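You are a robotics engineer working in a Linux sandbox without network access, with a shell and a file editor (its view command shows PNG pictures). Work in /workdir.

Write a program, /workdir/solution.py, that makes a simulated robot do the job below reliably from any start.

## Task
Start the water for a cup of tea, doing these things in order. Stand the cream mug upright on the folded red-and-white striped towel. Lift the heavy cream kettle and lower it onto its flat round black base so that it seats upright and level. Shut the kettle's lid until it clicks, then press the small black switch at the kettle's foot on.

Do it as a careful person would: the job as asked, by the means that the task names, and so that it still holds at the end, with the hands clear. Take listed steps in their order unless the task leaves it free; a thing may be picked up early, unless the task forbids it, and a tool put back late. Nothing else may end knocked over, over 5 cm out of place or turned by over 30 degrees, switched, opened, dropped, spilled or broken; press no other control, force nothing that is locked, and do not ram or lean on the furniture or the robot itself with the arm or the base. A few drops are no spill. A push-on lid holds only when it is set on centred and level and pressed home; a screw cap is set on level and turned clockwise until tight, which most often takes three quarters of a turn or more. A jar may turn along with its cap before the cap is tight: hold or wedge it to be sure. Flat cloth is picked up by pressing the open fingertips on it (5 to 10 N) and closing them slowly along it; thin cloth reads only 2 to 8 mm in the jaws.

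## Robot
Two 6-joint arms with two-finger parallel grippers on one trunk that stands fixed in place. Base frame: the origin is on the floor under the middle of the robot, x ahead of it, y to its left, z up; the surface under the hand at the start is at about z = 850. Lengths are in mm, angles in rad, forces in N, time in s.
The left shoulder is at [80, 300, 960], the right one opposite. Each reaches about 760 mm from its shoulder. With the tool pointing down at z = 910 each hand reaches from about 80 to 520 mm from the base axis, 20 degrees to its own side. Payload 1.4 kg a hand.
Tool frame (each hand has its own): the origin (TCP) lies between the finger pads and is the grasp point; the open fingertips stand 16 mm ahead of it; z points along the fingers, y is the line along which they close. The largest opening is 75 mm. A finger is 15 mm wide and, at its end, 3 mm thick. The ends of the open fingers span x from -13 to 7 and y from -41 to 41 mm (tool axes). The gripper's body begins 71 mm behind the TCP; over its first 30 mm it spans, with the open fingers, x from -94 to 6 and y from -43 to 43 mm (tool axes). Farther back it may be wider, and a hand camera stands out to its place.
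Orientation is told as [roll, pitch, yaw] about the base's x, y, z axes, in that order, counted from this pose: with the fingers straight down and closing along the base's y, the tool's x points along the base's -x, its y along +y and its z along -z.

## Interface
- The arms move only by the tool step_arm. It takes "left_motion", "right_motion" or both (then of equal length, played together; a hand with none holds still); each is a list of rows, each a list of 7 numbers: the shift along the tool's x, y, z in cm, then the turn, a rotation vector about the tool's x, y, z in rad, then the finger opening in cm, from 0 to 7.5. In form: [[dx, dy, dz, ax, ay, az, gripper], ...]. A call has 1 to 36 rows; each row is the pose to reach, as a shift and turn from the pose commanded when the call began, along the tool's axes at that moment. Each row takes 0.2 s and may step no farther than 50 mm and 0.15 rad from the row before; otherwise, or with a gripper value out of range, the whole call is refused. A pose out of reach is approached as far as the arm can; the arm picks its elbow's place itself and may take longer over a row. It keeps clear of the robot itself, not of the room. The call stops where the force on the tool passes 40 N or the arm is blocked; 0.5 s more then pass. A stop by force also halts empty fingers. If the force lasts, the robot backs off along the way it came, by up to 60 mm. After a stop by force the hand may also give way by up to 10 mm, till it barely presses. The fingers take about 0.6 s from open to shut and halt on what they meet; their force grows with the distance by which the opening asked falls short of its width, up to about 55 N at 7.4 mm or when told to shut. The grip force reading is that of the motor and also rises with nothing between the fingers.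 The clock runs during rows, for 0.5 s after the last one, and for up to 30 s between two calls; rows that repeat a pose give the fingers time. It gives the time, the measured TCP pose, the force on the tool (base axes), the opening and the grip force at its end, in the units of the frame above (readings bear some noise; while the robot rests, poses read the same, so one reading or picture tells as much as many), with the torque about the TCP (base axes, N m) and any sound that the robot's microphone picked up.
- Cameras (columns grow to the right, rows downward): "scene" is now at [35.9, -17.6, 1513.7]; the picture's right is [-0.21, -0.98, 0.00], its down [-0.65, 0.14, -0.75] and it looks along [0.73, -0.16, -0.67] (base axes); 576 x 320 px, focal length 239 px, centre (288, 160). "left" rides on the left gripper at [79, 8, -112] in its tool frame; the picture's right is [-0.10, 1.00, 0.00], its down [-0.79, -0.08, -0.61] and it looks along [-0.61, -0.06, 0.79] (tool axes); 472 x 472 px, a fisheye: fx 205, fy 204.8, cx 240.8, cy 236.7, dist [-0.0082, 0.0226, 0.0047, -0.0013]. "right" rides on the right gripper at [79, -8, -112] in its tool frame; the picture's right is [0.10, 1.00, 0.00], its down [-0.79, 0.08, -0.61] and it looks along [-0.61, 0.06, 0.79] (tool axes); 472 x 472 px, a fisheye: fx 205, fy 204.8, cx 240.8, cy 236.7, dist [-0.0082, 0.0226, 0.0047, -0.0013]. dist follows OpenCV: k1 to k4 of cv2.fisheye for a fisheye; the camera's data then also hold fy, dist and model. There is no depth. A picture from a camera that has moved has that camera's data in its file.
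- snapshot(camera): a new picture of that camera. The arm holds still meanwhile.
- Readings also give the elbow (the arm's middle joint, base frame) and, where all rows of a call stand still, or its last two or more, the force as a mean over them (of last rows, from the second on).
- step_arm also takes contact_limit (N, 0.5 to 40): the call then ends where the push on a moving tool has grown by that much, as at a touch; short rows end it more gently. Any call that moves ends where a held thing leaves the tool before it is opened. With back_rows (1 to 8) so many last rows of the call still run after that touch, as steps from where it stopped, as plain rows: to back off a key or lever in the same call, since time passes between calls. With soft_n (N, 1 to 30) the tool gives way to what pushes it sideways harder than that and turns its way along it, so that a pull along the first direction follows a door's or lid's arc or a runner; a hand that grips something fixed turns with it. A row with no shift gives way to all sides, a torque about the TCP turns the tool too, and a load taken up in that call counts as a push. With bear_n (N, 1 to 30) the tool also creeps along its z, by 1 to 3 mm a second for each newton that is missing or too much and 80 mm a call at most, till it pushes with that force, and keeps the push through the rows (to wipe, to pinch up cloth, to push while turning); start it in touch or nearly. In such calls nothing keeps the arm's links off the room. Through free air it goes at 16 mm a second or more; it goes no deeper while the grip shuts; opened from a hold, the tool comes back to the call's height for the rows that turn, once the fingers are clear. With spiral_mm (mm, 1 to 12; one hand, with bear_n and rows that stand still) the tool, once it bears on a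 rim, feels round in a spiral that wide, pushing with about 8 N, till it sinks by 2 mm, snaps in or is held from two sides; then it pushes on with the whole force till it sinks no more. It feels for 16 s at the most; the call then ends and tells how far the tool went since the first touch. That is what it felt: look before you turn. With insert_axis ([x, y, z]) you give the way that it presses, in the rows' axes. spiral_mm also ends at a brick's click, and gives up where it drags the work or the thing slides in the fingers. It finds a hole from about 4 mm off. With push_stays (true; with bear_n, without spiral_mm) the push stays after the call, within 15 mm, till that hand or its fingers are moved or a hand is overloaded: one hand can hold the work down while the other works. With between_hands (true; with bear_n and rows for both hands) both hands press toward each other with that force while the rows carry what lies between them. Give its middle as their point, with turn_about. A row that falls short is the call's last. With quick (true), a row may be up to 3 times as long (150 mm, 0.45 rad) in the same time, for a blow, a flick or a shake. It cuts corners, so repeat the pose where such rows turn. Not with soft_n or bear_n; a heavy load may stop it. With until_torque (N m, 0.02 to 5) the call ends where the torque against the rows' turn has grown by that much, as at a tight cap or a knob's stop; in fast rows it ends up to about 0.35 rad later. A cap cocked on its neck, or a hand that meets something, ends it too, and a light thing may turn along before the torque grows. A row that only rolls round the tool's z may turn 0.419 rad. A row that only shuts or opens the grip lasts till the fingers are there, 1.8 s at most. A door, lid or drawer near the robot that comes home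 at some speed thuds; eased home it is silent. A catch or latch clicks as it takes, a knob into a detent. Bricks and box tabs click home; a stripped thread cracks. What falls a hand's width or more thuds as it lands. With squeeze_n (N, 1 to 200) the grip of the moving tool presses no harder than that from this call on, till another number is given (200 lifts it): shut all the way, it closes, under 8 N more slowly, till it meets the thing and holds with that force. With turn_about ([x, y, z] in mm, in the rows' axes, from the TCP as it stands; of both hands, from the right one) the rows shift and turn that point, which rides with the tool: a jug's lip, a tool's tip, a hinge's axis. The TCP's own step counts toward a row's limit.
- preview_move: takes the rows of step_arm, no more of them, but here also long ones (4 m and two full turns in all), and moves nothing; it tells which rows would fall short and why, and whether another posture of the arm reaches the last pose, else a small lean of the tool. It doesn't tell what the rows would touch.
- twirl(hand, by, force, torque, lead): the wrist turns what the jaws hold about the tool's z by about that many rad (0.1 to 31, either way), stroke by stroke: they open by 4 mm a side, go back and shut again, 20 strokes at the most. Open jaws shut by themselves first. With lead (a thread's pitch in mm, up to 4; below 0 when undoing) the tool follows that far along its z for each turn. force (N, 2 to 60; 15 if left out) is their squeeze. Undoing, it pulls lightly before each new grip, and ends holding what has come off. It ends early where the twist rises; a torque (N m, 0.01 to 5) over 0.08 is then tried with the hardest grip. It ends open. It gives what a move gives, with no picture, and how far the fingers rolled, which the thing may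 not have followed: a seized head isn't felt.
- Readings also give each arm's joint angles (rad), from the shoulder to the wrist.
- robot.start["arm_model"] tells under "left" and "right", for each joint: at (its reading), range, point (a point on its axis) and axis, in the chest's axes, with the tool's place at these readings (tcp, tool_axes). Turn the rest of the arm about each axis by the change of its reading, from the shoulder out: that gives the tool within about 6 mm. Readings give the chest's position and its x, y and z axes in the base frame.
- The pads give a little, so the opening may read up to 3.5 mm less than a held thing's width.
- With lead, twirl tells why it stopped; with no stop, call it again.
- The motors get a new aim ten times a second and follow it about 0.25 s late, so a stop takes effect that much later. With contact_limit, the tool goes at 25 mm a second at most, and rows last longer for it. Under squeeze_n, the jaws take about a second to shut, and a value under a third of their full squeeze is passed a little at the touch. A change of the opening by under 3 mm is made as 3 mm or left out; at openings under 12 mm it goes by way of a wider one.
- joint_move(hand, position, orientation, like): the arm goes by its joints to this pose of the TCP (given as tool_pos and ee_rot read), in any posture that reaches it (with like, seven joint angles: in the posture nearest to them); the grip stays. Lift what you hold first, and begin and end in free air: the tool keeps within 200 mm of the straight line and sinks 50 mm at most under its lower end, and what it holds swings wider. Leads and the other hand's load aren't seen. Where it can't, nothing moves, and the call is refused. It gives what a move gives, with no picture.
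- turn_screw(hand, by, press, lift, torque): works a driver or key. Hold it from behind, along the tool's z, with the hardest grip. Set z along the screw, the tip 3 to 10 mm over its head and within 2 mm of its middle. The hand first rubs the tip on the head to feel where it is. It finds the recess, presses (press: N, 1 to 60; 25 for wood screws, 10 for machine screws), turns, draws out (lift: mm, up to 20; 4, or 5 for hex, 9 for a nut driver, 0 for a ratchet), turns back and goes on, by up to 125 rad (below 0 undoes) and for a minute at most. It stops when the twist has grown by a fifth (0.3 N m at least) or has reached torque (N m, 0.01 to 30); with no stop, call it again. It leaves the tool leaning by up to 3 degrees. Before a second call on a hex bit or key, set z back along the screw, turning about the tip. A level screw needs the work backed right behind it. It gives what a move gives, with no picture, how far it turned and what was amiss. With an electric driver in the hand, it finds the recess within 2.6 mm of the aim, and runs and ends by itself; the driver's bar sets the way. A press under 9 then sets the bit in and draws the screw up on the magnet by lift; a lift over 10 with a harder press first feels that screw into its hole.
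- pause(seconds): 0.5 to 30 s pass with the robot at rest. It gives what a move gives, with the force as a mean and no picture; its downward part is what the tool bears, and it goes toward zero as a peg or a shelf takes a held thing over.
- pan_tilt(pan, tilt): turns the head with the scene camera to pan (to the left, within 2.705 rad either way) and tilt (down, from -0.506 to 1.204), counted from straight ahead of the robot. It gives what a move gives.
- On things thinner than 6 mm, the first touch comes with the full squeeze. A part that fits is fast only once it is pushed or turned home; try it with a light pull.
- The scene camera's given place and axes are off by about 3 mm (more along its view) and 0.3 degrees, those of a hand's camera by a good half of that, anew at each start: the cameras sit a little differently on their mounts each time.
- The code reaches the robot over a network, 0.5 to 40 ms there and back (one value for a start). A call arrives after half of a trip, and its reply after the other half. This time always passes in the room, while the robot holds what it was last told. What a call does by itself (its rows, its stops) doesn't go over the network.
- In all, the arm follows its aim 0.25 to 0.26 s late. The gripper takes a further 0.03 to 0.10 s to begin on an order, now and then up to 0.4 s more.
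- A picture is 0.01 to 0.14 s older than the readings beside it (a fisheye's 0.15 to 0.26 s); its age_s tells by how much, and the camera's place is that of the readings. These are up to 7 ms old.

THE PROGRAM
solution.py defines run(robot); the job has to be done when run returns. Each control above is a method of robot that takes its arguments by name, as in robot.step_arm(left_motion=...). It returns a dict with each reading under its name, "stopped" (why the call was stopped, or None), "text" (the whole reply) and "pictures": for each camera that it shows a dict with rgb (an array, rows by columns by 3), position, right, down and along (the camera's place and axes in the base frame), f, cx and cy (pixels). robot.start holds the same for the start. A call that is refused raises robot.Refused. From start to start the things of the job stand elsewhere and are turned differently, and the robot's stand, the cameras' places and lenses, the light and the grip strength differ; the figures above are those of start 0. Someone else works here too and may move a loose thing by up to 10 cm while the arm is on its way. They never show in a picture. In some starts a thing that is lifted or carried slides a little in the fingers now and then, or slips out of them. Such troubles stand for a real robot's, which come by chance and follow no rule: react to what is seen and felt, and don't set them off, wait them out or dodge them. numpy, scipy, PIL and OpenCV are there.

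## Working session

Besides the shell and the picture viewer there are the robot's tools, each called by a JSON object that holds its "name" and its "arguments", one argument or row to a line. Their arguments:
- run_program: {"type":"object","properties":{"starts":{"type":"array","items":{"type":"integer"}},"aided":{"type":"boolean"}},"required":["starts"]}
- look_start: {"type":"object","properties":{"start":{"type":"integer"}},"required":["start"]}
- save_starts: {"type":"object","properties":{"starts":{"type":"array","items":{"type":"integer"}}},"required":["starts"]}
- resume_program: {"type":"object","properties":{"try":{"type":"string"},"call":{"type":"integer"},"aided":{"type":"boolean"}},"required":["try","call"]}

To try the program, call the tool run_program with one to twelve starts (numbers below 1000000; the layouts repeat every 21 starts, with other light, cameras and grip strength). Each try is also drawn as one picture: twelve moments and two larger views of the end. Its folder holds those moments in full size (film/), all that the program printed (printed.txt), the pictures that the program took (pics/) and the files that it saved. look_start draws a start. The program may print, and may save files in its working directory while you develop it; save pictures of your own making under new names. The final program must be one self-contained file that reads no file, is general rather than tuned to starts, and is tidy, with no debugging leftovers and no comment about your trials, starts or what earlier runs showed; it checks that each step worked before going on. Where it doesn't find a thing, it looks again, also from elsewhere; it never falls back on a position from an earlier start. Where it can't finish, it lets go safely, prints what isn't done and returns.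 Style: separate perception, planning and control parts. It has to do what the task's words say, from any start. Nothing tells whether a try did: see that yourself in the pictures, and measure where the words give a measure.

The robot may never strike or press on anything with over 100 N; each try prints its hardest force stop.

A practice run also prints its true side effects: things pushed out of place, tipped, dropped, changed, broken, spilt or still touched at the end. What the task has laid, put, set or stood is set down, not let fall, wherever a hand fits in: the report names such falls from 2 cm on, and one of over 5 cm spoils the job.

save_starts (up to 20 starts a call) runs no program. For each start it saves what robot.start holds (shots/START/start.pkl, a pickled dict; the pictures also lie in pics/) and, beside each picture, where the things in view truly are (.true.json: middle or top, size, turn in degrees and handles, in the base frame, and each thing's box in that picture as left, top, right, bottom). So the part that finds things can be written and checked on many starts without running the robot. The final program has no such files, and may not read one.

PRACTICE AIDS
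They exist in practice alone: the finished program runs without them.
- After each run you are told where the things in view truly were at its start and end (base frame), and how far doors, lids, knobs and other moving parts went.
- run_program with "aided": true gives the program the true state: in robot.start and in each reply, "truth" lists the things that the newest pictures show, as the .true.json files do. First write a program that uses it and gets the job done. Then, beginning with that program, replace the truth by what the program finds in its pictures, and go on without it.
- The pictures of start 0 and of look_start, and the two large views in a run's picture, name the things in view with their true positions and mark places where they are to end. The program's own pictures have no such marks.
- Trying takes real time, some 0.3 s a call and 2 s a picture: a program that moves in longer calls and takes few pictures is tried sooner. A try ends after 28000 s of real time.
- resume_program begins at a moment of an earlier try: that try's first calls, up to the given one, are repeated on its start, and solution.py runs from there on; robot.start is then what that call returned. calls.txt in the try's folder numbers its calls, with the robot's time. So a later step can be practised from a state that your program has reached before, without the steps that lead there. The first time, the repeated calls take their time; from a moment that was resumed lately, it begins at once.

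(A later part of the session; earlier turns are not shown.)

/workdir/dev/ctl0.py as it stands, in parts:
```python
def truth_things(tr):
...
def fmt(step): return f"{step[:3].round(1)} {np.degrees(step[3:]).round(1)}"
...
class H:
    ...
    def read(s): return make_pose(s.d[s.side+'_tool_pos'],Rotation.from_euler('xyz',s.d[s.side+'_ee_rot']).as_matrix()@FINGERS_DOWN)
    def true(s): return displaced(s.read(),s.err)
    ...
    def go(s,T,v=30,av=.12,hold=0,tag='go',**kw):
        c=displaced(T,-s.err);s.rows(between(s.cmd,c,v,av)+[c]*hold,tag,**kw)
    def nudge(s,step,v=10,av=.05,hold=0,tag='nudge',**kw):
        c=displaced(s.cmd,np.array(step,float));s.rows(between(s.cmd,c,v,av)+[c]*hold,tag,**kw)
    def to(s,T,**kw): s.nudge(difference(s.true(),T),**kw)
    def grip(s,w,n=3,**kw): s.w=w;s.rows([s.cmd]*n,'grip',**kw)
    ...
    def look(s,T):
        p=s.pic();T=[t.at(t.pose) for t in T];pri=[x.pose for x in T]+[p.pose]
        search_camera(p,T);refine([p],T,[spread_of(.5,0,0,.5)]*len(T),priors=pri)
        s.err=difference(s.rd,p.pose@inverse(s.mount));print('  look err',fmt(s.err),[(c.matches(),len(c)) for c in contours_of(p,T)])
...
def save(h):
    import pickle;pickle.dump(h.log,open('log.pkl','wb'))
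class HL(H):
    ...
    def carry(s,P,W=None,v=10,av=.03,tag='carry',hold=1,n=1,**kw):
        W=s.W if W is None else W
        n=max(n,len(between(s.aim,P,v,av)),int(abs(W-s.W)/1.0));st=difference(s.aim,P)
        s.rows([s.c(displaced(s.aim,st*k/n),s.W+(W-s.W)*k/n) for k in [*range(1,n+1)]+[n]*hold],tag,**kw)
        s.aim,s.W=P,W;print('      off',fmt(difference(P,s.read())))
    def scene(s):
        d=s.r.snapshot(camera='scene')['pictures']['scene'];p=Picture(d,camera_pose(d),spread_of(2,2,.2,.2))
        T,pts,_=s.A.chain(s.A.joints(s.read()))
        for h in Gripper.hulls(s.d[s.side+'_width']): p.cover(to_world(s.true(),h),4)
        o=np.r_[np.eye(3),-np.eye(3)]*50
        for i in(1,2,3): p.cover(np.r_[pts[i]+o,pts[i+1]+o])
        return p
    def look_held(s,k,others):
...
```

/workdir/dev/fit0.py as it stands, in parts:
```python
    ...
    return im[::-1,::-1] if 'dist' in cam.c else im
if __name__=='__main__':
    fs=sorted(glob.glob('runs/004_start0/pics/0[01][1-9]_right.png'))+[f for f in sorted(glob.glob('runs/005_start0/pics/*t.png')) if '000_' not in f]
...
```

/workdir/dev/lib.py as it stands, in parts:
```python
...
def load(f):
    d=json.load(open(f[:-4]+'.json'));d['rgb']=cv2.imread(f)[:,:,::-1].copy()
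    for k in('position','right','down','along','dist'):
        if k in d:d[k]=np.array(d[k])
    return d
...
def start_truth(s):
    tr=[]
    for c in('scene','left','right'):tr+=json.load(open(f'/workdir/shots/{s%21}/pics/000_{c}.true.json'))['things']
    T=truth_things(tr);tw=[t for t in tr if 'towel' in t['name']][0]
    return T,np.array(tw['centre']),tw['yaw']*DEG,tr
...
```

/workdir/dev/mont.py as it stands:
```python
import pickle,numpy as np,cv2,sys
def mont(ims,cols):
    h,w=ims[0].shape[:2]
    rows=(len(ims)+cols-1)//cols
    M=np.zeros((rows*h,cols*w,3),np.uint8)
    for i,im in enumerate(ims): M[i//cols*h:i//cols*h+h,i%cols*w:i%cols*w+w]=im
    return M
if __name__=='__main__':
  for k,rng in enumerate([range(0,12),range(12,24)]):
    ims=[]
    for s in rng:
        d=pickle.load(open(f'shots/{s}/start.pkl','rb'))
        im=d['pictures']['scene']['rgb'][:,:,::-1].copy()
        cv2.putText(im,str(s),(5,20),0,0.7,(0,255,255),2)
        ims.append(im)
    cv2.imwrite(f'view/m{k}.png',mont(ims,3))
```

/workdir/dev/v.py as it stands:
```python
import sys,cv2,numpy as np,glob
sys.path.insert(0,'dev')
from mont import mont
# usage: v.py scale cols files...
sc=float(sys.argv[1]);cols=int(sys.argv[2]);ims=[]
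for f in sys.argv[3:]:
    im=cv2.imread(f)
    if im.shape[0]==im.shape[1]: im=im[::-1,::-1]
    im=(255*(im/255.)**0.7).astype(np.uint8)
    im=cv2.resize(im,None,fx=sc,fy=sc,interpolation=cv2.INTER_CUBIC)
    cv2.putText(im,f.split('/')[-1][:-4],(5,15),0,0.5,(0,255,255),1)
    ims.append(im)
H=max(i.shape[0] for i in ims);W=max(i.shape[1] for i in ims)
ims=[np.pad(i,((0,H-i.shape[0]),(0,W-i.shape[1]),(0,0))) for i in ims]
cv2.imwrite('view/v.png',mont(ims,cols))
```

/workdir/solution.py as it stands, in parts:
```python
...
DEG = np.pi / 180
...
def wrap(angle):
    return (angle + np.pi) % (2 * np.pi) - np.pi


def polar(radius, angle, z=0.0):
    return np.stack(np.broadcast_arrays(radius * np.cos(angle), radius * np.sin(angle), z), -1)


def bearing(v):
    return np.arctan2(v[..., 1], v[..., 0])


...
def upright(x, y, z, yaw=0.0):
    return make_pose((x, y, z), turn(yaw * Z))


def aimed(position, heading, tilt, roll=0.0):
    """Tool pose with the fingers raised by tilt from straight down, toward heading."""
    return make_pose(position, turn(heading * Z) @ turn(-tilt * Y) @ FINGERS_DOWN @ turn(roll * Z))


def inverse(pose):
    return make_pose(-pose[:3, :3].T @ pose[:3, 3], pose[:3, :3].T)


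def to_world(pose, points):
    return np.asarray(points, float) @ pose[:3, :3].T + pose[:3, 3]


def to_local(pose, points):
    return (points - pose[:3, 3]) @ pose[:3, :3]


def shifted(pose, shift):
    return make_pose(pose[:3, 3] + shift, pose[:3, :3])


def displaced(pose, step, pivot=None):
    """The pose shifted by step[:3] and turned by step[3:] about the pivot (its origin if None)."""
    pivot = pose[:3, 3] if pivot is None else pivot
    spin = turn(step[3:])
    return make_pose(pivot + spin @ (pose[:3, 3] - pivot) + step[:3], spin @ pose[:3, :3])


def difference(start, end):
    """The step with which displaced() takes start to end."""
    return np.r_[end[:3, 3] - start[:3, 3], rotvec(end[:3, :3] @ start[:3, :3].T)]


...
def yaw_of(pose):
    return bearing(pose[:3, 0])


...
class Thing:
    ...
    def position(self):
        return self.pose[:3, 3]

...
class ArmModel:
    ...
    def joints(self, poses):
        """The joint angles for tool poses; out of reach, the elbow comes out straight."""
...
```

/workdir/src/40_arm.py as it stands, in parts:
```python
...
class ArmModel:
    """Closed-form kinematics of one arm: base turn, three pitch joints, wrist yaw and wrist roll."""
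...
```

{"name": "resume_program", "arguments": {
  "try": "010_start0",
  "call": 76,
  "aided": true
}}

```text
start 0: the program ran to its end; ended at 116 s after 26 calls; force stops 0; side effects: none; picture: runs/011_start0/film.png
truly, at the start (base frame, mm): mug middle [463.0, -151.0, 897.0], turned 106.0 degrees; folded tea towel middle [487.0, 132.0, 858.0], turned -137.0 degrees; kettle middle [669.0, -136.0, 948.0], turned -85.0 degrees; kettle base top [712.0, -389.0, 867.0], turned -175.0 degrees; kettle lid middle [672.0, -157.0, 1106.0], turned to 81.9 degrees (shut 0.0, open 82.0); kettle switch middle [575.0, -167.0, 872.0], turned to -0.0 degrees (shut 0.0, open 14.0); tasting bowl middle [467.0, 381.0, 878.0], turned 5.0 degrees; tasting bowl middle [456.0, 521.0, 878.0], turned 5.0 degrees; wooden spoon middle [540.0, -518.0, 858.0], turned -85.0 degrees; tasting counter fifth bay top drawer middle [547.0, 214.0, 706.0], slid to -0.0 (shut 0.0, open 336.0); kettle base middle [712.0, -389.0, 861.0], turned 95.0 degrees; tasting bowl middle [444.0, 660.0, 878.0], turned 5.0 degrees; tasting counter sixth door middle [460.0, -388.0, 461.0], turned to 0.0 degrees (shut 0.0, open 92.0); rice cooker heat dial middle [755.0, 322.0, 902.0], turned to 210.0 degrees (shut 210.0, open 0.0)
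truly, at the end (base frame, mm): mug middle [463.0, -151.0, 897.0], turned 106.0 degrees; folded tea towel middle [487.0, 132.0, 858.0], turned -137.0 degrees; kettle middle [705.0, -423.0, 964.0], turned -109.0 degrees; kettle base top [712.0, -390.0, 867.0], turned -175.0 degrees; kettle lid middle [715.0, -396.0, 1065.0], turned to -0.0 degrees (shut 0.0, open 82.0); kettle switch middle [607.0, -414.0, 879.0], turned to 14.0 degrees (shut 0.0, open 14.0); tasting bowl middle [467.0, 381.0, 878.0], turned 5.0 degrees; wooden spoon middle [540.0, -518.0, 858.0], turned -85.0 degrees; tasting bowl middle [456.0, 521.0, 878.0], turned 5.0 degrees; tasting counter fifth bay top drawer middle [547.0, 214.0, 706.0], slid to -0.0 (shut 0.0, open 336.0); kettle base middle [712.0, -390.0, 861.0], turned 95.0 degrees; tasting bowl middle [444.0, 660.0, 878.0], turned 5.0 degrees; rice cooker heat dial middle [755.0, 322.0, 902.0], turned to 210.0 degrees (shut 210.0, open 0.0)
truly, parts that move: kettle lid turns from 0 (shut) to 82 (open) degrees: 81.9 at the start, -0 to 81.9 on the way, -0 at the end; kettle switch turns from 0 (shut) to 14 (open) degrees: -0 at the start, -0 to 14 on the way, 14 at the end; tasting counter fifth bay top drawer slides from 0 (shut) to 336 (open) mm: -0 at the start, -0 to -0 on the way, -0 at the end; tasting counter sixth door turns from 0 (shut) to 92 (open) degrees: 0 at the start, 0 to 0 on the way, 0 at the end; rice cooker heat dial turns from 210 (shut) to 0 (open) degrees: 210 at the start, 210 to 210 on the way, 210 at the end; blender speed dial turns from 0 (shut) to 120 (open) degrees: 0 at the start, 0 to 0 on the way, 0 at the end
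0.04] w=0.0 g=38.7 stop=None {} kettle [705.0, -423.0, 964.0] y-109.0 tilt0 [866.0, 1062.0] | kettle switch [606.0, -414.0, 888.0] now -0.0
  look err [ 4.3  0.5 -9.6] [1.9 0.4 1.1] [(59, 69), (43, 43)]
[ 1.3  1.7 -0.6] [-0.1  0.1 -0.3]
F1 t=83.8 p=[ 594.2 -412.7  912.8] lag=[ 7.6 -1.8 14.8] [-0.4 -2.5  0.2] F=[-1.5, 0.6, 1.6] T=[0.0, 0.05, 0.01] w=0.0 g=38.7 stop=None {} kettle [705.0, -423.0, 964.0] y-109.0 tilt0 [866.0, 1062.0] | kettle switch [606.0, -414.0, 888.0] now 0.2
F2 t=84.9 p=[ 594.  -412.7  912.4] lag=[12.3 -2.9 22.1] [-0.7 -4.1  0.2] F=[1.3, -0.4, 3.7] T=[0.0, 0.03, -0.02] w=0.0 g=39.1 stop=None {} kettle [705.0, -423.0, 964.0] y-109.0 tilt0 [866.0, 1062.0] | kettle switch [606.0, -414.0, 888.0] now 0.3
F3 t=86.0 p=[ 594.2 -412.5  911.8] lag=[17.7 -3.8 29.1] [-1.1 -5.7  0.1] F=[-2.7, -0.2, 2.7] T=[0.02, 0.02, -0.03] w=0.0 g=38.7 stop=None {} kettle [705.0, -423.0, 964.0] y-109.0 tilt0 [866.0, 1062.0] | kettle switch [606.0, -414.0, 888.0] now 0.6
F4 t=87.2 p=[ 594.2 -412.1  911.3] lag=[22.9 -4.5 36. ] [-1.4 -7.1  0.1] F=[-2.7, 1.0, 3.7] T=[0.03, -0.03, -0.01] w=0.0 g=38.6 stop=None {} kettle [705.0, -423.0, 964.0] y-109.0 tilt0 [866.0, 1062.0] | kettle switch [606.0, -414.0, 887.0] now 0.8
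F5 t=88.3 p=[ 587.3 -411.2  899.7] lag=[21.4 -4.8 31.7] [-1.  -6.2  0.1] F=[-2.5, -0.3, 6.8] T=[0.04, -0.06, 0.02] w=0.0 g=38.8 stop=None {'heard': 'click'} kettle [705.0, -423.0, 964.0] y-109.0 tilt0 [866.0, 1062.0] | kettle switch [607.0, -414.0, 878.0] now 14.0
release t=90.0 p=[ 589.  -411.8  902.6] lag=[-2.4  0.1 -3.3] [0.5 1.  0.2] F=[-1.9, -0.2, -0.5] T=[-0.01, 0.1, -0.03] w=0.0 g=38.8 stop=None {} kettle [705.0, -423.0, 964.0] y-109.0 tilt0 [866.0, 1062.0] | kettle switch [607.0, -414.0, 879.0] now 14.0
nudge t=91.5 p=[ 579.8 -411.1  935.2] lag=[ -1.6   0.8 -10.7] [0.4 1.3 0.1] F=[0.1, 0.9, -4.1] T=[0.0, -0.08, -0.08] w=0.0 g=39.5 stop=None {} kettle [705.0, -423.0, 964.0] y-109.0 tilt0 [866.0, 1062.0] | kettle switch [607.0, -414.0, 879.0] now 14.0
nudge t=94.1 p=[ 505.7 -412.9  994.8] lag=[ 4.3 -1.  -1.1] [ 0.1 -0.2 -0.1] F=[4.0, -0.8, 1.3] T=[-0.02, -0.04, 0.0] w=0.0 g=38.2 stop=None {} kettle [705.0, -423.0, 964.0] y-109.0 tilt0 [866.0, 1062.0] | kettle switch [607.0, -414.0, 879.0] now 14.0
nudge t=95.6 p=[ 421.8 -511.5 1038.9] lag=[ 0.4  0.4 -7. ] [ 0.6  0.7 -0.2] F=[-1.1, 0.8, -3.1] T=[0.0, -0.04, -0.07] w=0.0 g=38.8 stop=None {} kettle [705.0, -423.0, 964.0] y-109.0 tilt0 [866.0, 1062.0] | kettle switch [607.0, -414.0, 879.0] now 14.0
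None
```

```bash
cd /workdir && cut -c1-200 runs/011_start0/printed.txt | head -10; ls runs/011_start0/pics | grep png | tail -11 | tr '\n' ' '; cd runs/011_start0/pics; f=$(ls *_right.png | tail -6); cd /workdir; python3 dev/v.py 0.8 3 $(for x in $f; do echo runs/011_start0/pics/$x; done)
```

```text
go t=77.5 p=[ 556.7 -412.7 1056.6] lag=[0.  0.7 2. ] [ 0.  -0.2 -0.1] F=[-7.2, 2.6, -4.8] T=[-0.01, -0.09, -0.06] w=0.0 g=38.8 stop=None {} kettle [705.0, -423.0, 964.0] y-109.0 tilt0 [866.0, 1062.0] 
  look err [ 2.4  3.6 -6.8] [ 1.7 -0.1  1.4] [(116, 129), (37, 43)]
go t=79.2 p=[ 593.5 -418.   959.5] lag=[-0.8 -1.   8. ] [-0.2 -0.6  0.2] F=[-4.7, 0.2, 1.3] T=[0.05, 0.07, 0.03] w=0.0 g=39.0 stop=None {} kettle [705.0, -423.0, 964.0] y-109.0 tilt0 [866.0, 1062.0] |
  look err [ 2.2 -0.5 -5.8] [2.  0.4 1.4] [(87, 97), (41, 43)]
nudge t=80.9 p=[ 596.3 -412.5  925.1] lag=[ 1.  -0.5  7.7] [-0.1 -0.4  0.1] F=[3.1, -1.5, 2.3] T=[-0.01, 0.07, 0.11] w=0.0 g=39.1 stop=None {} kettle [705.0, -423.0, 964.0] y-109.0 tilt0 [866.0, 1062.
  look err [ 4.3 -1.  -8.9] [1.9 0.1 1.3] [(64, 77), (42, 43)]
[ 3.9 -0.1 -3.5] [-0.1 -0.  -0.1]
nudge t=82.5 p=[ 593.7 -412.3  913.6] lag=[ 2.3 -0.4  7.7] [-0.2 -0.6  0. ] F=[0.6, 0.2, 1.8] T=[0.01, 0.03, 0.04] w=0.0 g=38.7 stop=None {} kettle [705.0, -423.0, 964.0] y-109.0 tilt0 [866.0, 1062.0]
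  look err [ 4.3  0.5 -9.6] [1.9 0.4 1.1] [(59, 69), (43, 43)]
[ 1.3  1.7 -0.6] [-0.1  0.1 -0.3]
093_scene.png 095_right.png 097_right.png 099_right.png 100_scene.png 102_right.png 109_right.png 112_right.png 115_right.png 117_scene.png 120_scene.png 
```

View /workdir/view/v.png

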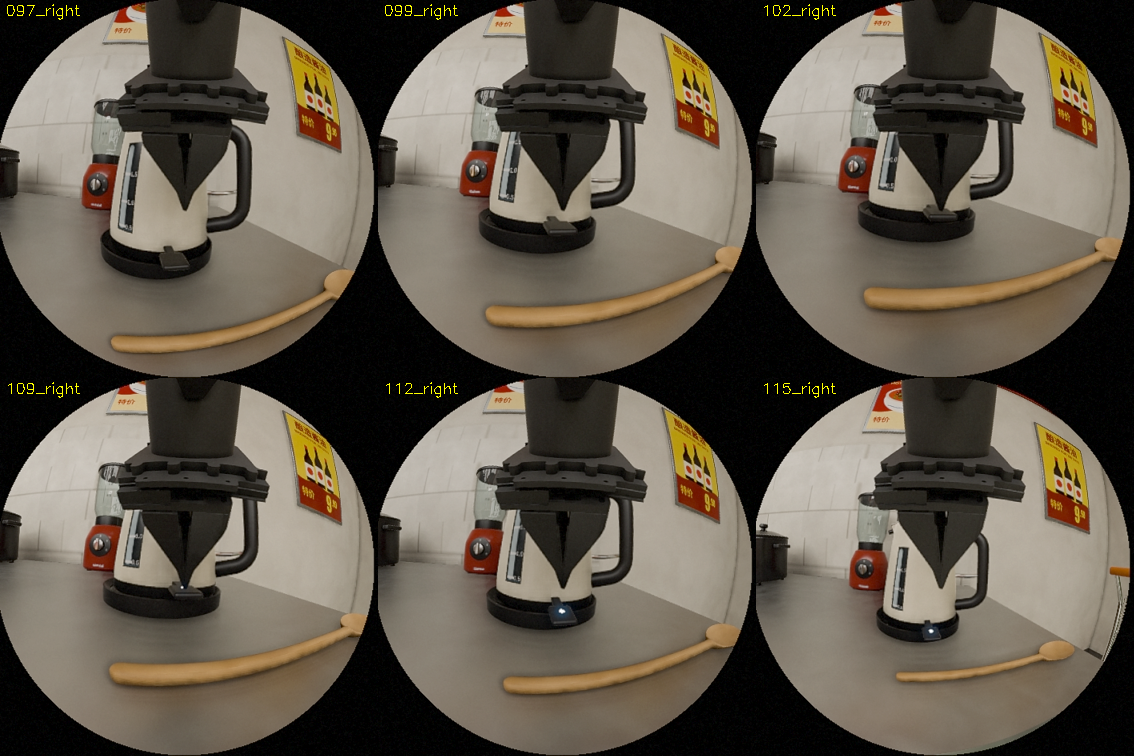

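```bash
cd /workdir && cat > dev/e9.py <<'E'
def run(robot):
    tr=robot.start['truth'];T=truth_things(tr);m=T['mug'];k=T['kettle']
    tw=np.array([t for t in tr if 'towel' in t['name']][0]['centre'])
    robot.pan_tilt(pan=0.,tilt=0.8)
    r=HL(robot,'right');r.go(shifted(r.read(),110*Z));r.go(aimed((250,-400,1050),-40*DEG,30*DEG))
    h=HL(robot,'left');h.names=('mug',);A=h.A
    head=bearing(m.position-A.foot);t=TILT*DEG
    side=1 if abs(wrap(head+np.pi/2-yaw_of(m.pose)))>np.pi/2 else -1
    G=aimed(m.position+polar(36.,head+side*np.pi/2,95.-DEEP),head,t)
    print(side,np.degrees(A.joints(G)))
    h.go(shifted(h.read(),150*Z));h.w=36
    h.go(shifted(G,110*Z-polar(60,head)));h.look([m,k])
    h.go(shifted(G,40*Z));h.look([m,k])
    h.to(shifted(G,30*Z));h.look([m,k]);print('miss',fmt(difference(shifted(G,30*Z),h.true())))
    h.to(G);h.look([m,k]);print('miss',fmt(difference(G,h.true())))
    h.grip(0,5);h.inhand=inverse(h.true())@m.pose;others=[k]
    h.look_held(m,others)
    h.aim=h.read();h.com=to_local(h.true(),to_world(m.pose,[4,0,45]))
    def bring(K,**kw): h.carry(displaced(h.aim,difference(h.true(),K@inverse(h.inhand))),**kw)
    h.carry(h.aim,2);h.look_held(m,others)
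    h.carry(shifted(h.aim,30*Z),3);h.look_held(m,others)
    dy=wrap(bearing(tw-A.foot)-head)
    goal=upright(*tw[:2],885,yaw_of(m.pose)+dy)
    bring(upright(*m.position[:2],885,yaw_of(m.pose)));h.look_held(m,others)
    bring(goal,v=20);h.look_held(m,others)
    bring(goal);h.look_held(m,others)
    bring(shifted(goal,-20*Z),v=4);h.look_held(m,others)
    h.carry(h.aim,0);h.look_held(m,others)
    h.grip(36);h.nudge([0,0,60,0,0,0]);h.nudge([-80,0,30,0,0,0]);h.look([k]);h.scene();save(h)
E
(cat src/*.py dev/ctl0.py; echo "TILT,DEEP=50,6"; cat dev/e9.py) > solution.py
```

```text
(no output)
```

{"name": "run_program", "arguments": {
  "starts": [0],
  "aided": true
}}

```text
start 0: the program ran to its end; ended at 38 s after 41 calls; force stops 0; side effects: none; picture: runs/012_start0/film.png
truly, at the start (base frame, mm): mug middle [463.0, -151.0, 897.0], turned 106.0 degrees; folded tea towel middle [487.0, 132.0, 858.0], turned -137.0 degrees; kettle middle [669.0, -136.0, 948.0], turned -85.0 degrees; kettle base top [712.0, -389.0, 867.0], turned -175.0 degrees; kettle lid middle [672.0, -157.0, 1106.0], turned to 81.9 degrees (shut 0.0, open 82.0); kettle switch middle [575.0, -167.0, 872.0], turned to -0.0 degrees (shut 0.0, open 14.0); tasting bowl middle [467.0, 381.0, 878.0], turned 5.0 degrees; tasting bowl middle [456.0, 521.0, 878.0], turned 5.0 degrees; wooden spoon middle [540.0, -518.0, 858.0], turned -85.0 degrees; tasting counter fifth bay top drawer middle [547.0, 214.0, 706.0], slid to -0.0 (shut 0.0, open 336.0); kettle base middle [712.0, -389.0, 861.0], turned 95.0 degrees; tasting bowl middle [444.0, 660.0, 878.0], turned 5.0 degrees; tasting counter sixth door middle [460.0, -388.0, 461.0], turned to 0.0 degrees (shut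 0.0, open 92.0); rice cooker heat dial middle [755.0, 322.0, 902.0], turned to 210.0 degrees (shut 210.0, open 0.0)
truly, at the end (base frame, mm): mug middle [453.0, 150.0, 914.0], turned 134.0 degrees; folded tea towel middle [487.0, 132.0, 858.0], turned -137.0 degrees; kettle middle [669.0, -136.0, 948.0], turned -85.0 degrees; kettle base top [712.0, -389.0, 867.0], turned -175.0 degrees; kettle lid middle [672.0, -157.0, 1106.0], turned to 81.9 degrees (shut 0.0, open 82.0); kettle switch middle [575.0, -167.0, 872.0], turned to -0.0 degrees (shut 0.0, open 14.0); tasting bowl middle [467.0, 381.0, 878.0], turned 5.0 degrees; wooden spoon middle [540.0, -518.0, 858.0], turned -85.0 degrees; tasting counter fifth bay top drawer middle [547.0, 214.0, 706.0], slid to -0.0 (shut 0.0, open 336.0)
truly, parts that move: kettle lid turns from 0 (shut) to 82 (open) degrees: 81.9 at the start, 81.9 to 81.9 on the way, 81.9 at the end; kettle switch turns from 0 (shut) to 14 (open) degrees: -0 at the start, -0 to -0 on the way, -0 at the end; tasting counter fifth bay top drawer slides from 0 (shut) to 336 (open) mm: -0 at the start, -0 to -0 on the way, -0 at the end; tasting counter sixth door turns from 0 (shut) to 92 (open) degrees: 0 at the start, 0 to 0 on the way, 0 at the end; rice cooker heat dial turns from 210 (shut) to 0 (open) degrees: 210 at the start, 210 to 210 on the way, 210 at the end
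 0), (116, 129)]]
carry t=26.0 p=[454.1  88.5 985.8] lag=[ -8.8   2.8 -25.9] [1.9 4.6 0.4] F=[1.3, -2.5, -2.6] T=[-0.1, -0.03, 0.07] w=10.9 g=54.9 stop=None {} mug [456.0, 136.0, 939.0] y140.0 tilt8 [882.0, 995.0]
      off [ 1.5 -1.2 -2.3] [0.2 0.1 0.5]
  held err [ 25.2   4.6 -32.1] [-1.4 11.6 10.5] kettle [480.8 123.7 875.3] [  2.3   3.9 151.8] slide [ 0.6 -0.3  0.4] [-0.4 -1.5 -0.1] [array([ 668.2, -102.6,  850. ])] [[(26, 38), (16, 117)], [(20, 24), (154, 161)]]
carry t=28.1 p=[454.7  92.8 995.6] lag=[ -8.    1.1 -25.3] [1.8 4.6 0.2] F=[3.3, -2.2, -2.2] T=[-0.15, 0.04, 0.06] w=10.9 g=55.2 stop=None {} mug [463.0, 140.0, 950.0] y133.0 tilt10 [890.0, 1009.0]
      off [ 2.5 -2.7 -0.6] [ 0.1 -0.2  0.2]
  held err [ 30.3   7.  -37.3] [-0.8 14.9  7.2] kettle [491.5 131.1 879.9] [  4.2   2.6 141.2] slide [ 0.2  0.  -0.5] [-0.   0.5 -0.4] [array([ 668.1, -102.6,  850. ])] [[(26, 39), (16, 103)], [(17, 22), (154, 161)]]
carry t=30.3 p=[447.   93.8 977.7] lag=[ -8.7   3.2 -27.2] [ 2.1  5.  -0.5] F=[4.7, -1.7, -1.1] T=[-0.07, 0.07, -0.07] w=10.9 g=54.9 stop=None {} mug [456.0, 145.0, 933.0] y136.0 tilt13 [871.0, 995.0]
      off [ 1.6 -0.7 -2.4] [ 0.3  0.3 -0.4]
  held err [ 34.8  -2.5 -40.4] [-1.9 17.4  9. ] kettle [485.2 125.6 859.9] [  6.    0.3 146.6] slide [-0.6  0.3 -0.1] [0.7 0.9 0.4] [array([ 668.3, -102.5,  850. ])] [[(30, 37), (23, 97)], [(10, 13), (152, 161)]]
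carry t=32.1 p=[437.3  97.7 962.9] lag=[ -8.1   3.2 -17.2] [ 1.2  3.3 -0.1] F=[1.2, -0.5, -2.0] T=[-0.18, -0.01, 0.0] w=10.8 g=55.2 stop=None {} mug [444.0, 149.0, 920.0] y136.0 tilt11 [861.0, 979.0]
      off [ -8.1   3.2 -17.2] [ 1.2  3.3 -0.1]
  held err [ 37.2   9.1 -36.9] [-1.2 19.3  8.3] kettle [472.  142.1 849.2] [ 12.5   1.9 145.7] slide [ 0.2 -0.4  0.1] [-0.7 -0.   0.3] [array([ 668.2, -102.5,  850. ])] [[(28, 37), (12, 82)], [(10, 11), (153, 161)]]
grip t=33.9 p=[441.7  96.3 970.9] lag=[-3.7  1.8 -9.2] [0.7 1.5 0.1] F=[-0.5, 1.3, -1.8] T=[0.02, 0.07, -0.03] w=35.8 g=0.0 stop=None {} mug [453.0, 150.0, 914.0] y134.0 tilt0 [867.0, 962.0]
nudge t=35.7 p=[ 445.4   95.1 1033.7] lag=[-0.   0.6 -6.4] [0.2 0.7 0. ] F=[0.4, -0.2, -3.3] T=[-0.09, -0.04, -0.01] w=35.8 g=0.0 stop=None {} mug [453.0, 150.0, 914.0] y134.0 tilt0 [867.0, 962.0]
nudge t=38.0 p=[ 368.5   93.5 1073. ] lag=[ 3.1 -1.   2.9] [-0.2 -0.3 -0.3] F=[2.9, -0.6, 1.0] T=[-0.03, -0.06, -0.08] w=35.8 g=0.2 stop=None {} mug [453.0, 150.0, 914.0] y134.0 tilt0 [867.0, 962.0]
  look err [  5.    4.3 -15.6] [ 1.1  2.9 -0. ] [(138, 147)]
```

```bash
cd /workdir && cut -c1-260 runs/012_start0/printed.txt | sed 's/T=\[[^]]*\]//' | head -30; cd runs/012_start0/pics; f=$(ls *_left.png | sed -n '3p;5p;6p;8p;10p;12p'); cd /workdir; python3 dev/v.py 0.8 3 $(for x in $f; do echo runs/012_start0/pics/$x; done)
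```

```text
go t=2.5 p=[ 396.3 -301.2  988.8] lag=[-1.2 -0.1 -5.3] [ 0.   0.6 -0. ] F=[-2.1, -0.3, -2.0]  w=75.0 g=0.0 stop=None {} kettle [669.0, -136.0, 948.0] y-85.0 tilt0 [850.0, 1046.0]
go t=4.6 p=[ 249.6 -399.  1052.5] lag=[-0.4  1.   2.5] [-0.1  0.3  0.4] F=[2.1, 1.4, 1.7]  w=75.0 g=0.1 stop=None {} kettle [669.0, -136.0, 948.0] y-85.0 tilt0 [850.0, 1046.0]
-1 [-52.9  47.9  58.2  24.    3.    2.5]
go t=6.1 p=[ 306.7  299.  1034.2] lag=[-0.5 -0.9 -1. ] [-0.  -0.2 -0.1] F=[-4.9, 0.3, -4.6]  w=75.0 g=0.1 stop=None {} mug [463.0, -151.0, 897.0] y106.0 tilt0 [850.0, 945.0]
go t=9.9 p=[ 400.3 -145.1 1050.3] lag=[-1.4  2.5  1.3] [-0.1  0.3  0.4] F=[-3.3, 5.5, -1.5]  w=36.0 g=0.0 stop=None {} mug [463.0, -151.0, 897.0] y106.0 tilt0 [850.0, 945.0]
  look err [  3.   13.2 -19.3] [3.2 3.1 0.9] [(45, 61), (152, 162)]
go t=11.5 p=[ 435.4 -202.5 1001.2] lag=[-2.7  3.6  2.9] [0.1 0.4 0.3] F=[-6.6, 9.3, -3.8]  w=36.0 g=0.0 stop=None {} mug [463.0, -151.0, 897.0] y106.0 tilt0 [850.0, 945.0]
  look err [  4.6  11.8 -17.3] [2.7 2.8 0.6] [(51, 65), (108, 126)]
nudge t=12.9 p=[ 438.9 -207.8  993.1] lag=[-0.3  0.5  9.7] [-0.9 -0.3  0.1] F=[-2.9, 5.7, 0.0]  w=36.0 g=0.1 stop=None {} mug [463.0, -151.0, 897.0] y106.0 tilt0 [850.0, 945.0]
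  look err [  6.3   8.4 -17.1] [2.3 2.3 0.4] [(53, 64), (96, 112)]
miss [ 4.1 -6.5  7. ] [-1.3 -1.2 -0.4]
nudge t=14.6 p=[ 435.  -202.6  946.3] lag=[-0.  -0.9 -0.2] [ 0.1  0.2 -0.2] F=[3.8, -4.8, 1.6]  w=36.0 g=0.1 stop=None {} mug [463.0, -151.0, 897.0] y106.0 tilt0 [850.0, 945.0]
  look err [  5.1   9.5 -19.3] [2.8 2.8 0.4] [(33, 49), (82, 109)]
miss [ -1.   -0.2 -12. ] [ 1.5  1.2 -0.4]
grip t=16.6 p=[ 436.9 -202.9  946.9] lag=[ 1.9 -1.2  0.4] [-0.3 -0.4  0.1] F=[1.6, -2.8, 1.2]  w=10.9 g=54.6 stop=None {} mug [457.0, -150.0, 898.0] y116.0 tilt1 [849.0, 947.0]
  held err [  7.8   9.4 -21. ] [2.9 2.5 0.9] kettle [ 468.3 -166.2  850.4] [ -0.8  -0.8 108.8] slide [-3.4  2.5  1.7] [-0.  -0.7  2.4] [array([ 669. , -102.9,  850. ])] [[(25, 44), (67, 106)], [(10, 10), (109, 134)]]
carry t=18.1 p=[ 437.5 -202.5  947.9] lag=[ -4.6   5.6 -17.7] [ 2.3  2.1 -0. ] F=[-0.3, -0.2, -1.1]  w=10.9 g=55.1 stop=None {} mug [457.0, -150.0, 898.0] y116.0 tilt1 [849.0, 947.0]
      off [0.6 0.4 1. ] [ 0.  -0.1  0. ]
  held err [  5.2  18.5 -13.4] [ 4.4  4.6 -1.1] kettle [ 465.  -156.3  858.4] [  1.3  -0.9 114.3] slide [ 0.5 -0.6 -0.3] [-0.3 -0.6  7.5] [array([ 668.1, -103. ,  850. ])] [[(28, 41), (57, 128)], [(6, 9), (109, 132)]]
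carry t=19.8 p=[ 438.6 -203.   977. ] lag=[ -5.3   6.6 -28.1] [3.3 3.  0. ] F=[-3.8, 4.4, -5.3]  w=10.9 g=55.0 stop=None {} mug [458.0, -151.0, 926.0] y116.0 tilt2 [877.0, 976.0]
      off [ 1.7 -0.1  0.1] [-0.2 -0.4  0.1]
  held err [ 12.2   8.2 -20.7] [2.9 7.2 0.9] kettle [ 467.2 -166.9  877.9] [  7.4   0.7 118. ] slide [-1.4  1.5 -1. ] [3.2 2.7 1.5] [array([ 668.5, -102.5,  850. ])] [[(29, 37), (26, 103)], [(13, 15), (83, 110)]]
carry t=21.9 p=[ 432.7 -199.5  976.2] lag=[ -3.8   6.5 -37.5] [4.1 4.1 0.2] F=[6.8, -11.1, -2.4]  w=10.9 g=55.2 stop=None {} mug [455.0, -150.0, 924.0] y116.0 tilt7 [868.0, 979.0]
      off [ 3.3 -0.3 -7.2] [0.4 0.5 0.3]
  held err [ 21.3  10.  -18.5] [3.5 5.9 4.4] kettle [ 477.2 -161.9  881.1] [  0.1  -1.6 121.7] slide [-0.2 -0.   0.4] [-0.3 -0.1  0.1] [array([ 667.8, -102.8,  850. ])] [[(30, 37), (33, 112)], [(0, 0), (116, 129)]]
carry t=26.0 p=[454.1  88.5 985.8] lag=[ -8.8   2.8 -25.9] [1.9 4.6 0.4] F=[1.3, -2.5, -2.6]  w=10.9 g=54.9 stop=None {} mug [456.0, 136.0, 939.0] y140.0 tilt8 [882.0, 995.0]
      off [ 1.5 -1.2 -2.3] [0.2 0.1 0.5]
  held err [ 25.2   4.6 -32.1] [-1.4 11.6 10.5] kettle [480.8 123.7 875.3] [  2.3   3.9 151.8] slide [ 0.6 -0.3  0.4] [-0.4 -1.5 -0.1] [array([ 668.2, -102.6,  850. ])] [[(26, 38), (16, 117)], [(20, 24), (154, 161)]]
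carry t=28.1 p=[454.7  92.8 995.6] lag=[ -8.    1.1 -25.3] [1.8 4.6 0.2] F=[3.3, -2.2, -2.2]  w=10.9 g=55.2 stop=None {} mug [463.0, 140.0, 950.0] y133.0 tilt10 [890.0, 1009.0]
      off [ 2.5 -2.7 -0.6] [ 0.1 -0.2  0.2]
```

View /workdir/view/v.png

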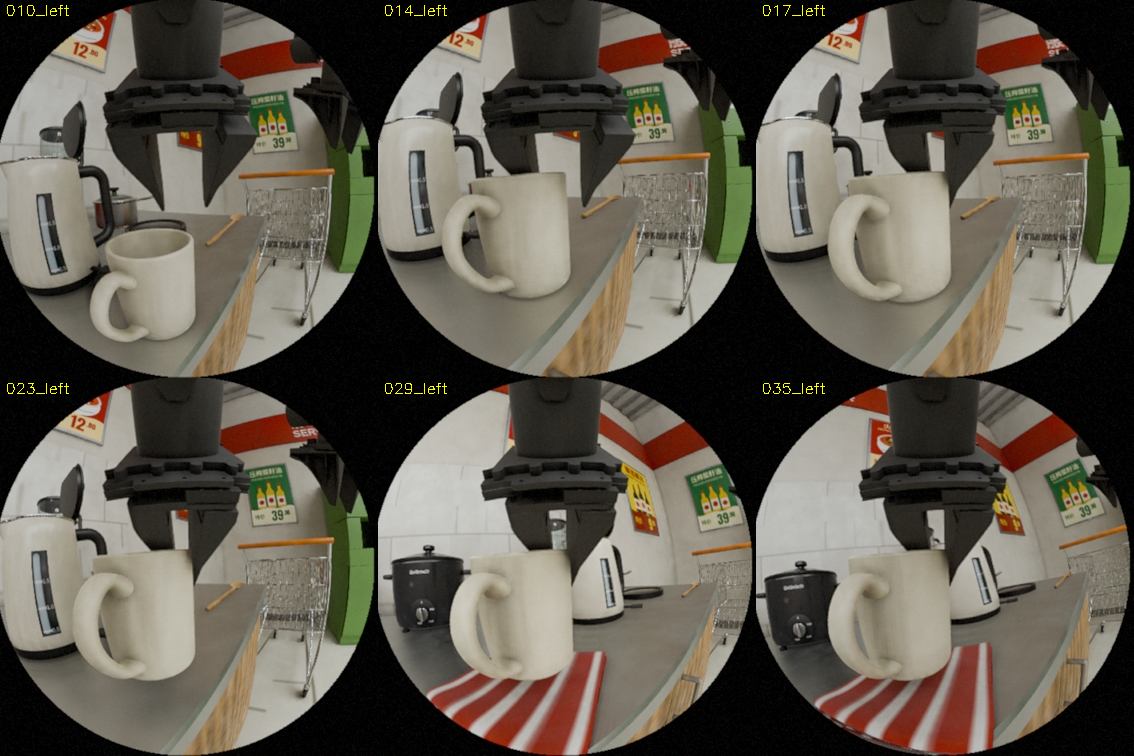

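```bash
cd /workdir && cat > dev/lag.py <<'E'
from lib import *
st=pickle.load(open('shots/0/start.pkl','rb'))
np.set_printoptions(precision=2)
for r,side in(('010','right'),('011','right'),('012','left'),('009','right')):
    A=ArmModel(st,side);log=pickle.load(open(f'runs/{r}_start0/log.pkl','rb'));prev=None
    for l in log:
        q=A.joints(l['read']);c=A.joints(l['cmd'])
        if prev is not None and l['tag'][0] in 'gna' and l['tag']!='grip': print(r,l['tag'].ljust(6),'dq',np.degrees(q-prev).round(1),'lag',np.degrees(c-q))
        prev=q
E
python3 dev/lag.py
```

```text
010 go     dq [  7.1  -8.6 -23.   36.5 -14.8  -6.5] lag [ 0.14 -0.88  0.12 -0.17 -0.03 -0.21]
010 go     dq [  5.2  19.  -28.7   6.5  -7.5  -2.1] lag [ 0.08  0.77 -0.8   0.49 -0.4  -0.21]
010 go     dq [-0.   0.3 -0.6 -0.2  0.4 -0.1] lag [-0.09 -0.06  1.   -0.78  0.06 -0.08]
010 a82    dq [ 3.1  0.1  1.1 -1.2 -2.8 -0.9] lag [ 0.15  0.08  0.44 -0.37 -0.25 -0.3 ]
010 a74    dq [ 1.1  0.1  0.1 -0.2 -1.5 -0.4] lag [ 0.31  0.23  0.19 -0.26  0.11 -0.36]
010 a66    dq [ 1.3  0.2 -0.3 -0.  -0.9 -0.5] lag [ 0.16  0.21  0.76 -0.7  -0.16 -0.28]
010 a58    dq [ 1.1 -0.   0.6 -0.7 -1.  -0.3] lag [ 0.17  0.28  1.01 -0.84 -0.27 -0.32]
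010 a50    dq [ 0.9  0.   1.7 -1.5 -0.9 -0.3] lag [ 0.29  0.23  0.55 -0.5  -0.38 -0.37]
010 a42    dq [ 1.1  0.1  1.8 -1.5 -1.1 -0.4] lag [ 0.1   0.04  0.38 -0.49 -0.2  -0.3 ]
010 a34    dq [ 0.7  0.1  1.7 -1.7 -0.6 -0.2] lag [ 0.25 -0.26  0.64 -0.61 -0.35 -0.34]
010 a26    dq [ 0.8 -0.   2.1 -1.9 -0.6 -0.3] lag [ 0.16 -0.43  0.81 -0.72 -0.38 -0.3 ]
010 a18    dq [ 0.5  0.1  2.3 -2.  -0.6 -0.2] lag [ 0.19 -0.73  0.95 -0.85 -0.29 -0.33]
010 a10    dq [ 0.4 -0.1  2.6 -3.  -0.4 -0.1] lag [ 0.19 -0.85  0.89 -0.11 -0.28 -0.32]
010 a2     dq [ 0.3 -0.3  2.1 -3.4 -0.3 -0.1] lag [ 0.17 -0.72  1.4   0.98 -0.25 -0.32]
010 a0     dq [ 0.1 -0.5  1.6 -1.9 -0.2 -0. ] lag [ 0.13 -0.35  1.53  1.28 -0.08 -0.3 ]
010 nudge  dq [  0.    1.6 -11.   10.1   0.    0. ] lag [-0.07  0.83 -1.01  0.85 -0.18 -0.03]
010 nudge  dq [ -1.  -19.   27.6  -7.3   0.6   0. ] lag [-0.   -0.75  0.59 -0.51  0.03  0.24]
011 go     dq [  1.3   8.8  10.3 -19.9  -3.1  -0.2] lag [ 0.17  0.88  0.13 -0.36 -0.23 -0.24]
011 nudge  dq [ 0.9  2.5  4.  -6.1 -0.9 -0.5] lag [ 0.05  0.53  0.75 -0.85 -0.09 -0.16]
011 nudge  dq [-0.1  0.2  2.5 -2.8  0.1  0. ] lag [-0.02  0.4   0.87 -0.69  0.04 -0.06]
011 nudge  dq [-0.1 -4.1 -1.7  6.  -0.   0.1] lag [ 0.01 -0.98 -0.24 -0.11 -0.18  0.05]
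011 nudge  dq [ -2.6 -19.   12.    5.5   1.9   1.6] lag [ 0.04 -0.88  0.65  0.4  -0.1   0.15]
011 nudge  dq [-20.9  -7.2  -3.4  13.8  15.6  13.8] lag [-0.13 -0.6  -0.49  0.25  0.22  0.31]
012 go     dq [-52.9  27.1 -27.7 -48.6   3.2   3.5] lag [-0.05  0.66 -0.67 -0.09 -0.07 -0.41]
012 go     dq [-0.6 14.  -9.2 -9.   0.2 -0.6] lag [ 0.01  1.09 -1.04 -0.37 -0.13 -0.42]
012 nudge  dq [-0.1  0.8  1.  -2.8  0.  -0.4] lag [-0.04  0.92 -0.01 -0.03  0.06 -0.24]
012 nudge  dq [ 0.   0.5  7.8 -5.4 -0.   0.1] lag [-0.01 -0.42  0.87 -0.69  0.25  0.05]
012 nudge  dq [  0.2  -3.5 -10.9  13.4  -0.2  -0.1] lag [-0.16 -0.48 -0.46  0.18  0.22 -0.09]
012 nudge  dq [ -9.5 -14.9   3.3  11.3   8.3   4.1] lag [-0.4  -0.4   0.58  0.31  0.56  0.37]
009 go     dq [ -1.6  -2.8  27.4 -95.8  25.2   8.8] lag [-0.15  0.71  0.48 -0.69  0.15 -0.06]
009 go     dq [  0.3   4.4   8.8 -15.7  -2.3  -0.9] lag [ 0.37  0.67  0.18 -0.28 -0.33 -0.07]
009 nudge  dq [  4.6  13.3 -20.2   7.2  -3.9  -1.2] lag [ 0.21  0.64 -0.76  0.88 -0.49 -0.07]
009 nudge  dq [ 0.2  0.6 -2.3  2.3 -0.6 -0.3] lag [ 0.08  0.61 -0.38  0.53 -0.07 -0.09]
009 nudge  dq [ -3.8 -13.5  25.2  -9.4   4.3   0.8] lag [-0.29 -0.99  0.76 -0.89  0.45  0.22]
```

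```bash
cd /workdir && cat > dev/plan.py <<'E'
from lib import *
def top(s,sc=.27):
    T,tw,ty,tr=start_truth(s);im=np.full((int(780*sc),int(1400*sc),3),255,np.uint8)
    P=lambda p:np.rint(np.c_[(700-p[:,1])*sc,(1080-p[:,0])*sc]).astype(np.int32)
    a=np.linspace(0,6.3,30)
    def circ(c,r,col):cv2.polylines(im,[P(c+polar(r,a))],1,col)
    def box(c,sz,y,col):cv2.polylines(im,[P(to_world(upright(*c,y),np.array([(1,1,0),(1,-1,0),(-1,-1,0),(-1,1,0)])*sz/2))],1,col)
    for t in tr:
        if 'size' in t and 'centre' in t and t['name'] not in('mug','kettle','kettle base'): box(t['centre'],np.array(t['size']),t['yaw']*DEG,(0,0,255) if 'towel' in t['name'] else (160,160,160))
        if 'drawer' in t['name']:
            h=np.array(t['handles'][0]);n=np.array(t['axis']);e=np.cross(Z,n);cv2.polylines(im,[P(np.array([h+900*e,h-900*e]))],0,(0,160,200))
    for n,r,hh,col in(('mug',40,77,(0,150,0)),('kettle',78,137,(200,0,0)),('base',88,0,(0,0,0))):
        t=T[n];circ(t.position,r,col);cv2.polylines(im,[P(to_world(t.pose,[(r,0,0),(max(hh,r),0,0)]))],0,col,2)
    cv2.putText(im,str(s),(3,14),0,.5,(0,0,0));cv2.rectangle(im,(0,0),(im.shape[1]-1,im.shape[0]-1),(0,0,0))
    return im,P
if __name__=='__main__': cv2.imwrite('view/v.png',mont([top(s)[0] for s in range(21)]+[top(0)[0]*0]*3,4))
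E
python3 dev/plan.py
```

```text
(no output)
```

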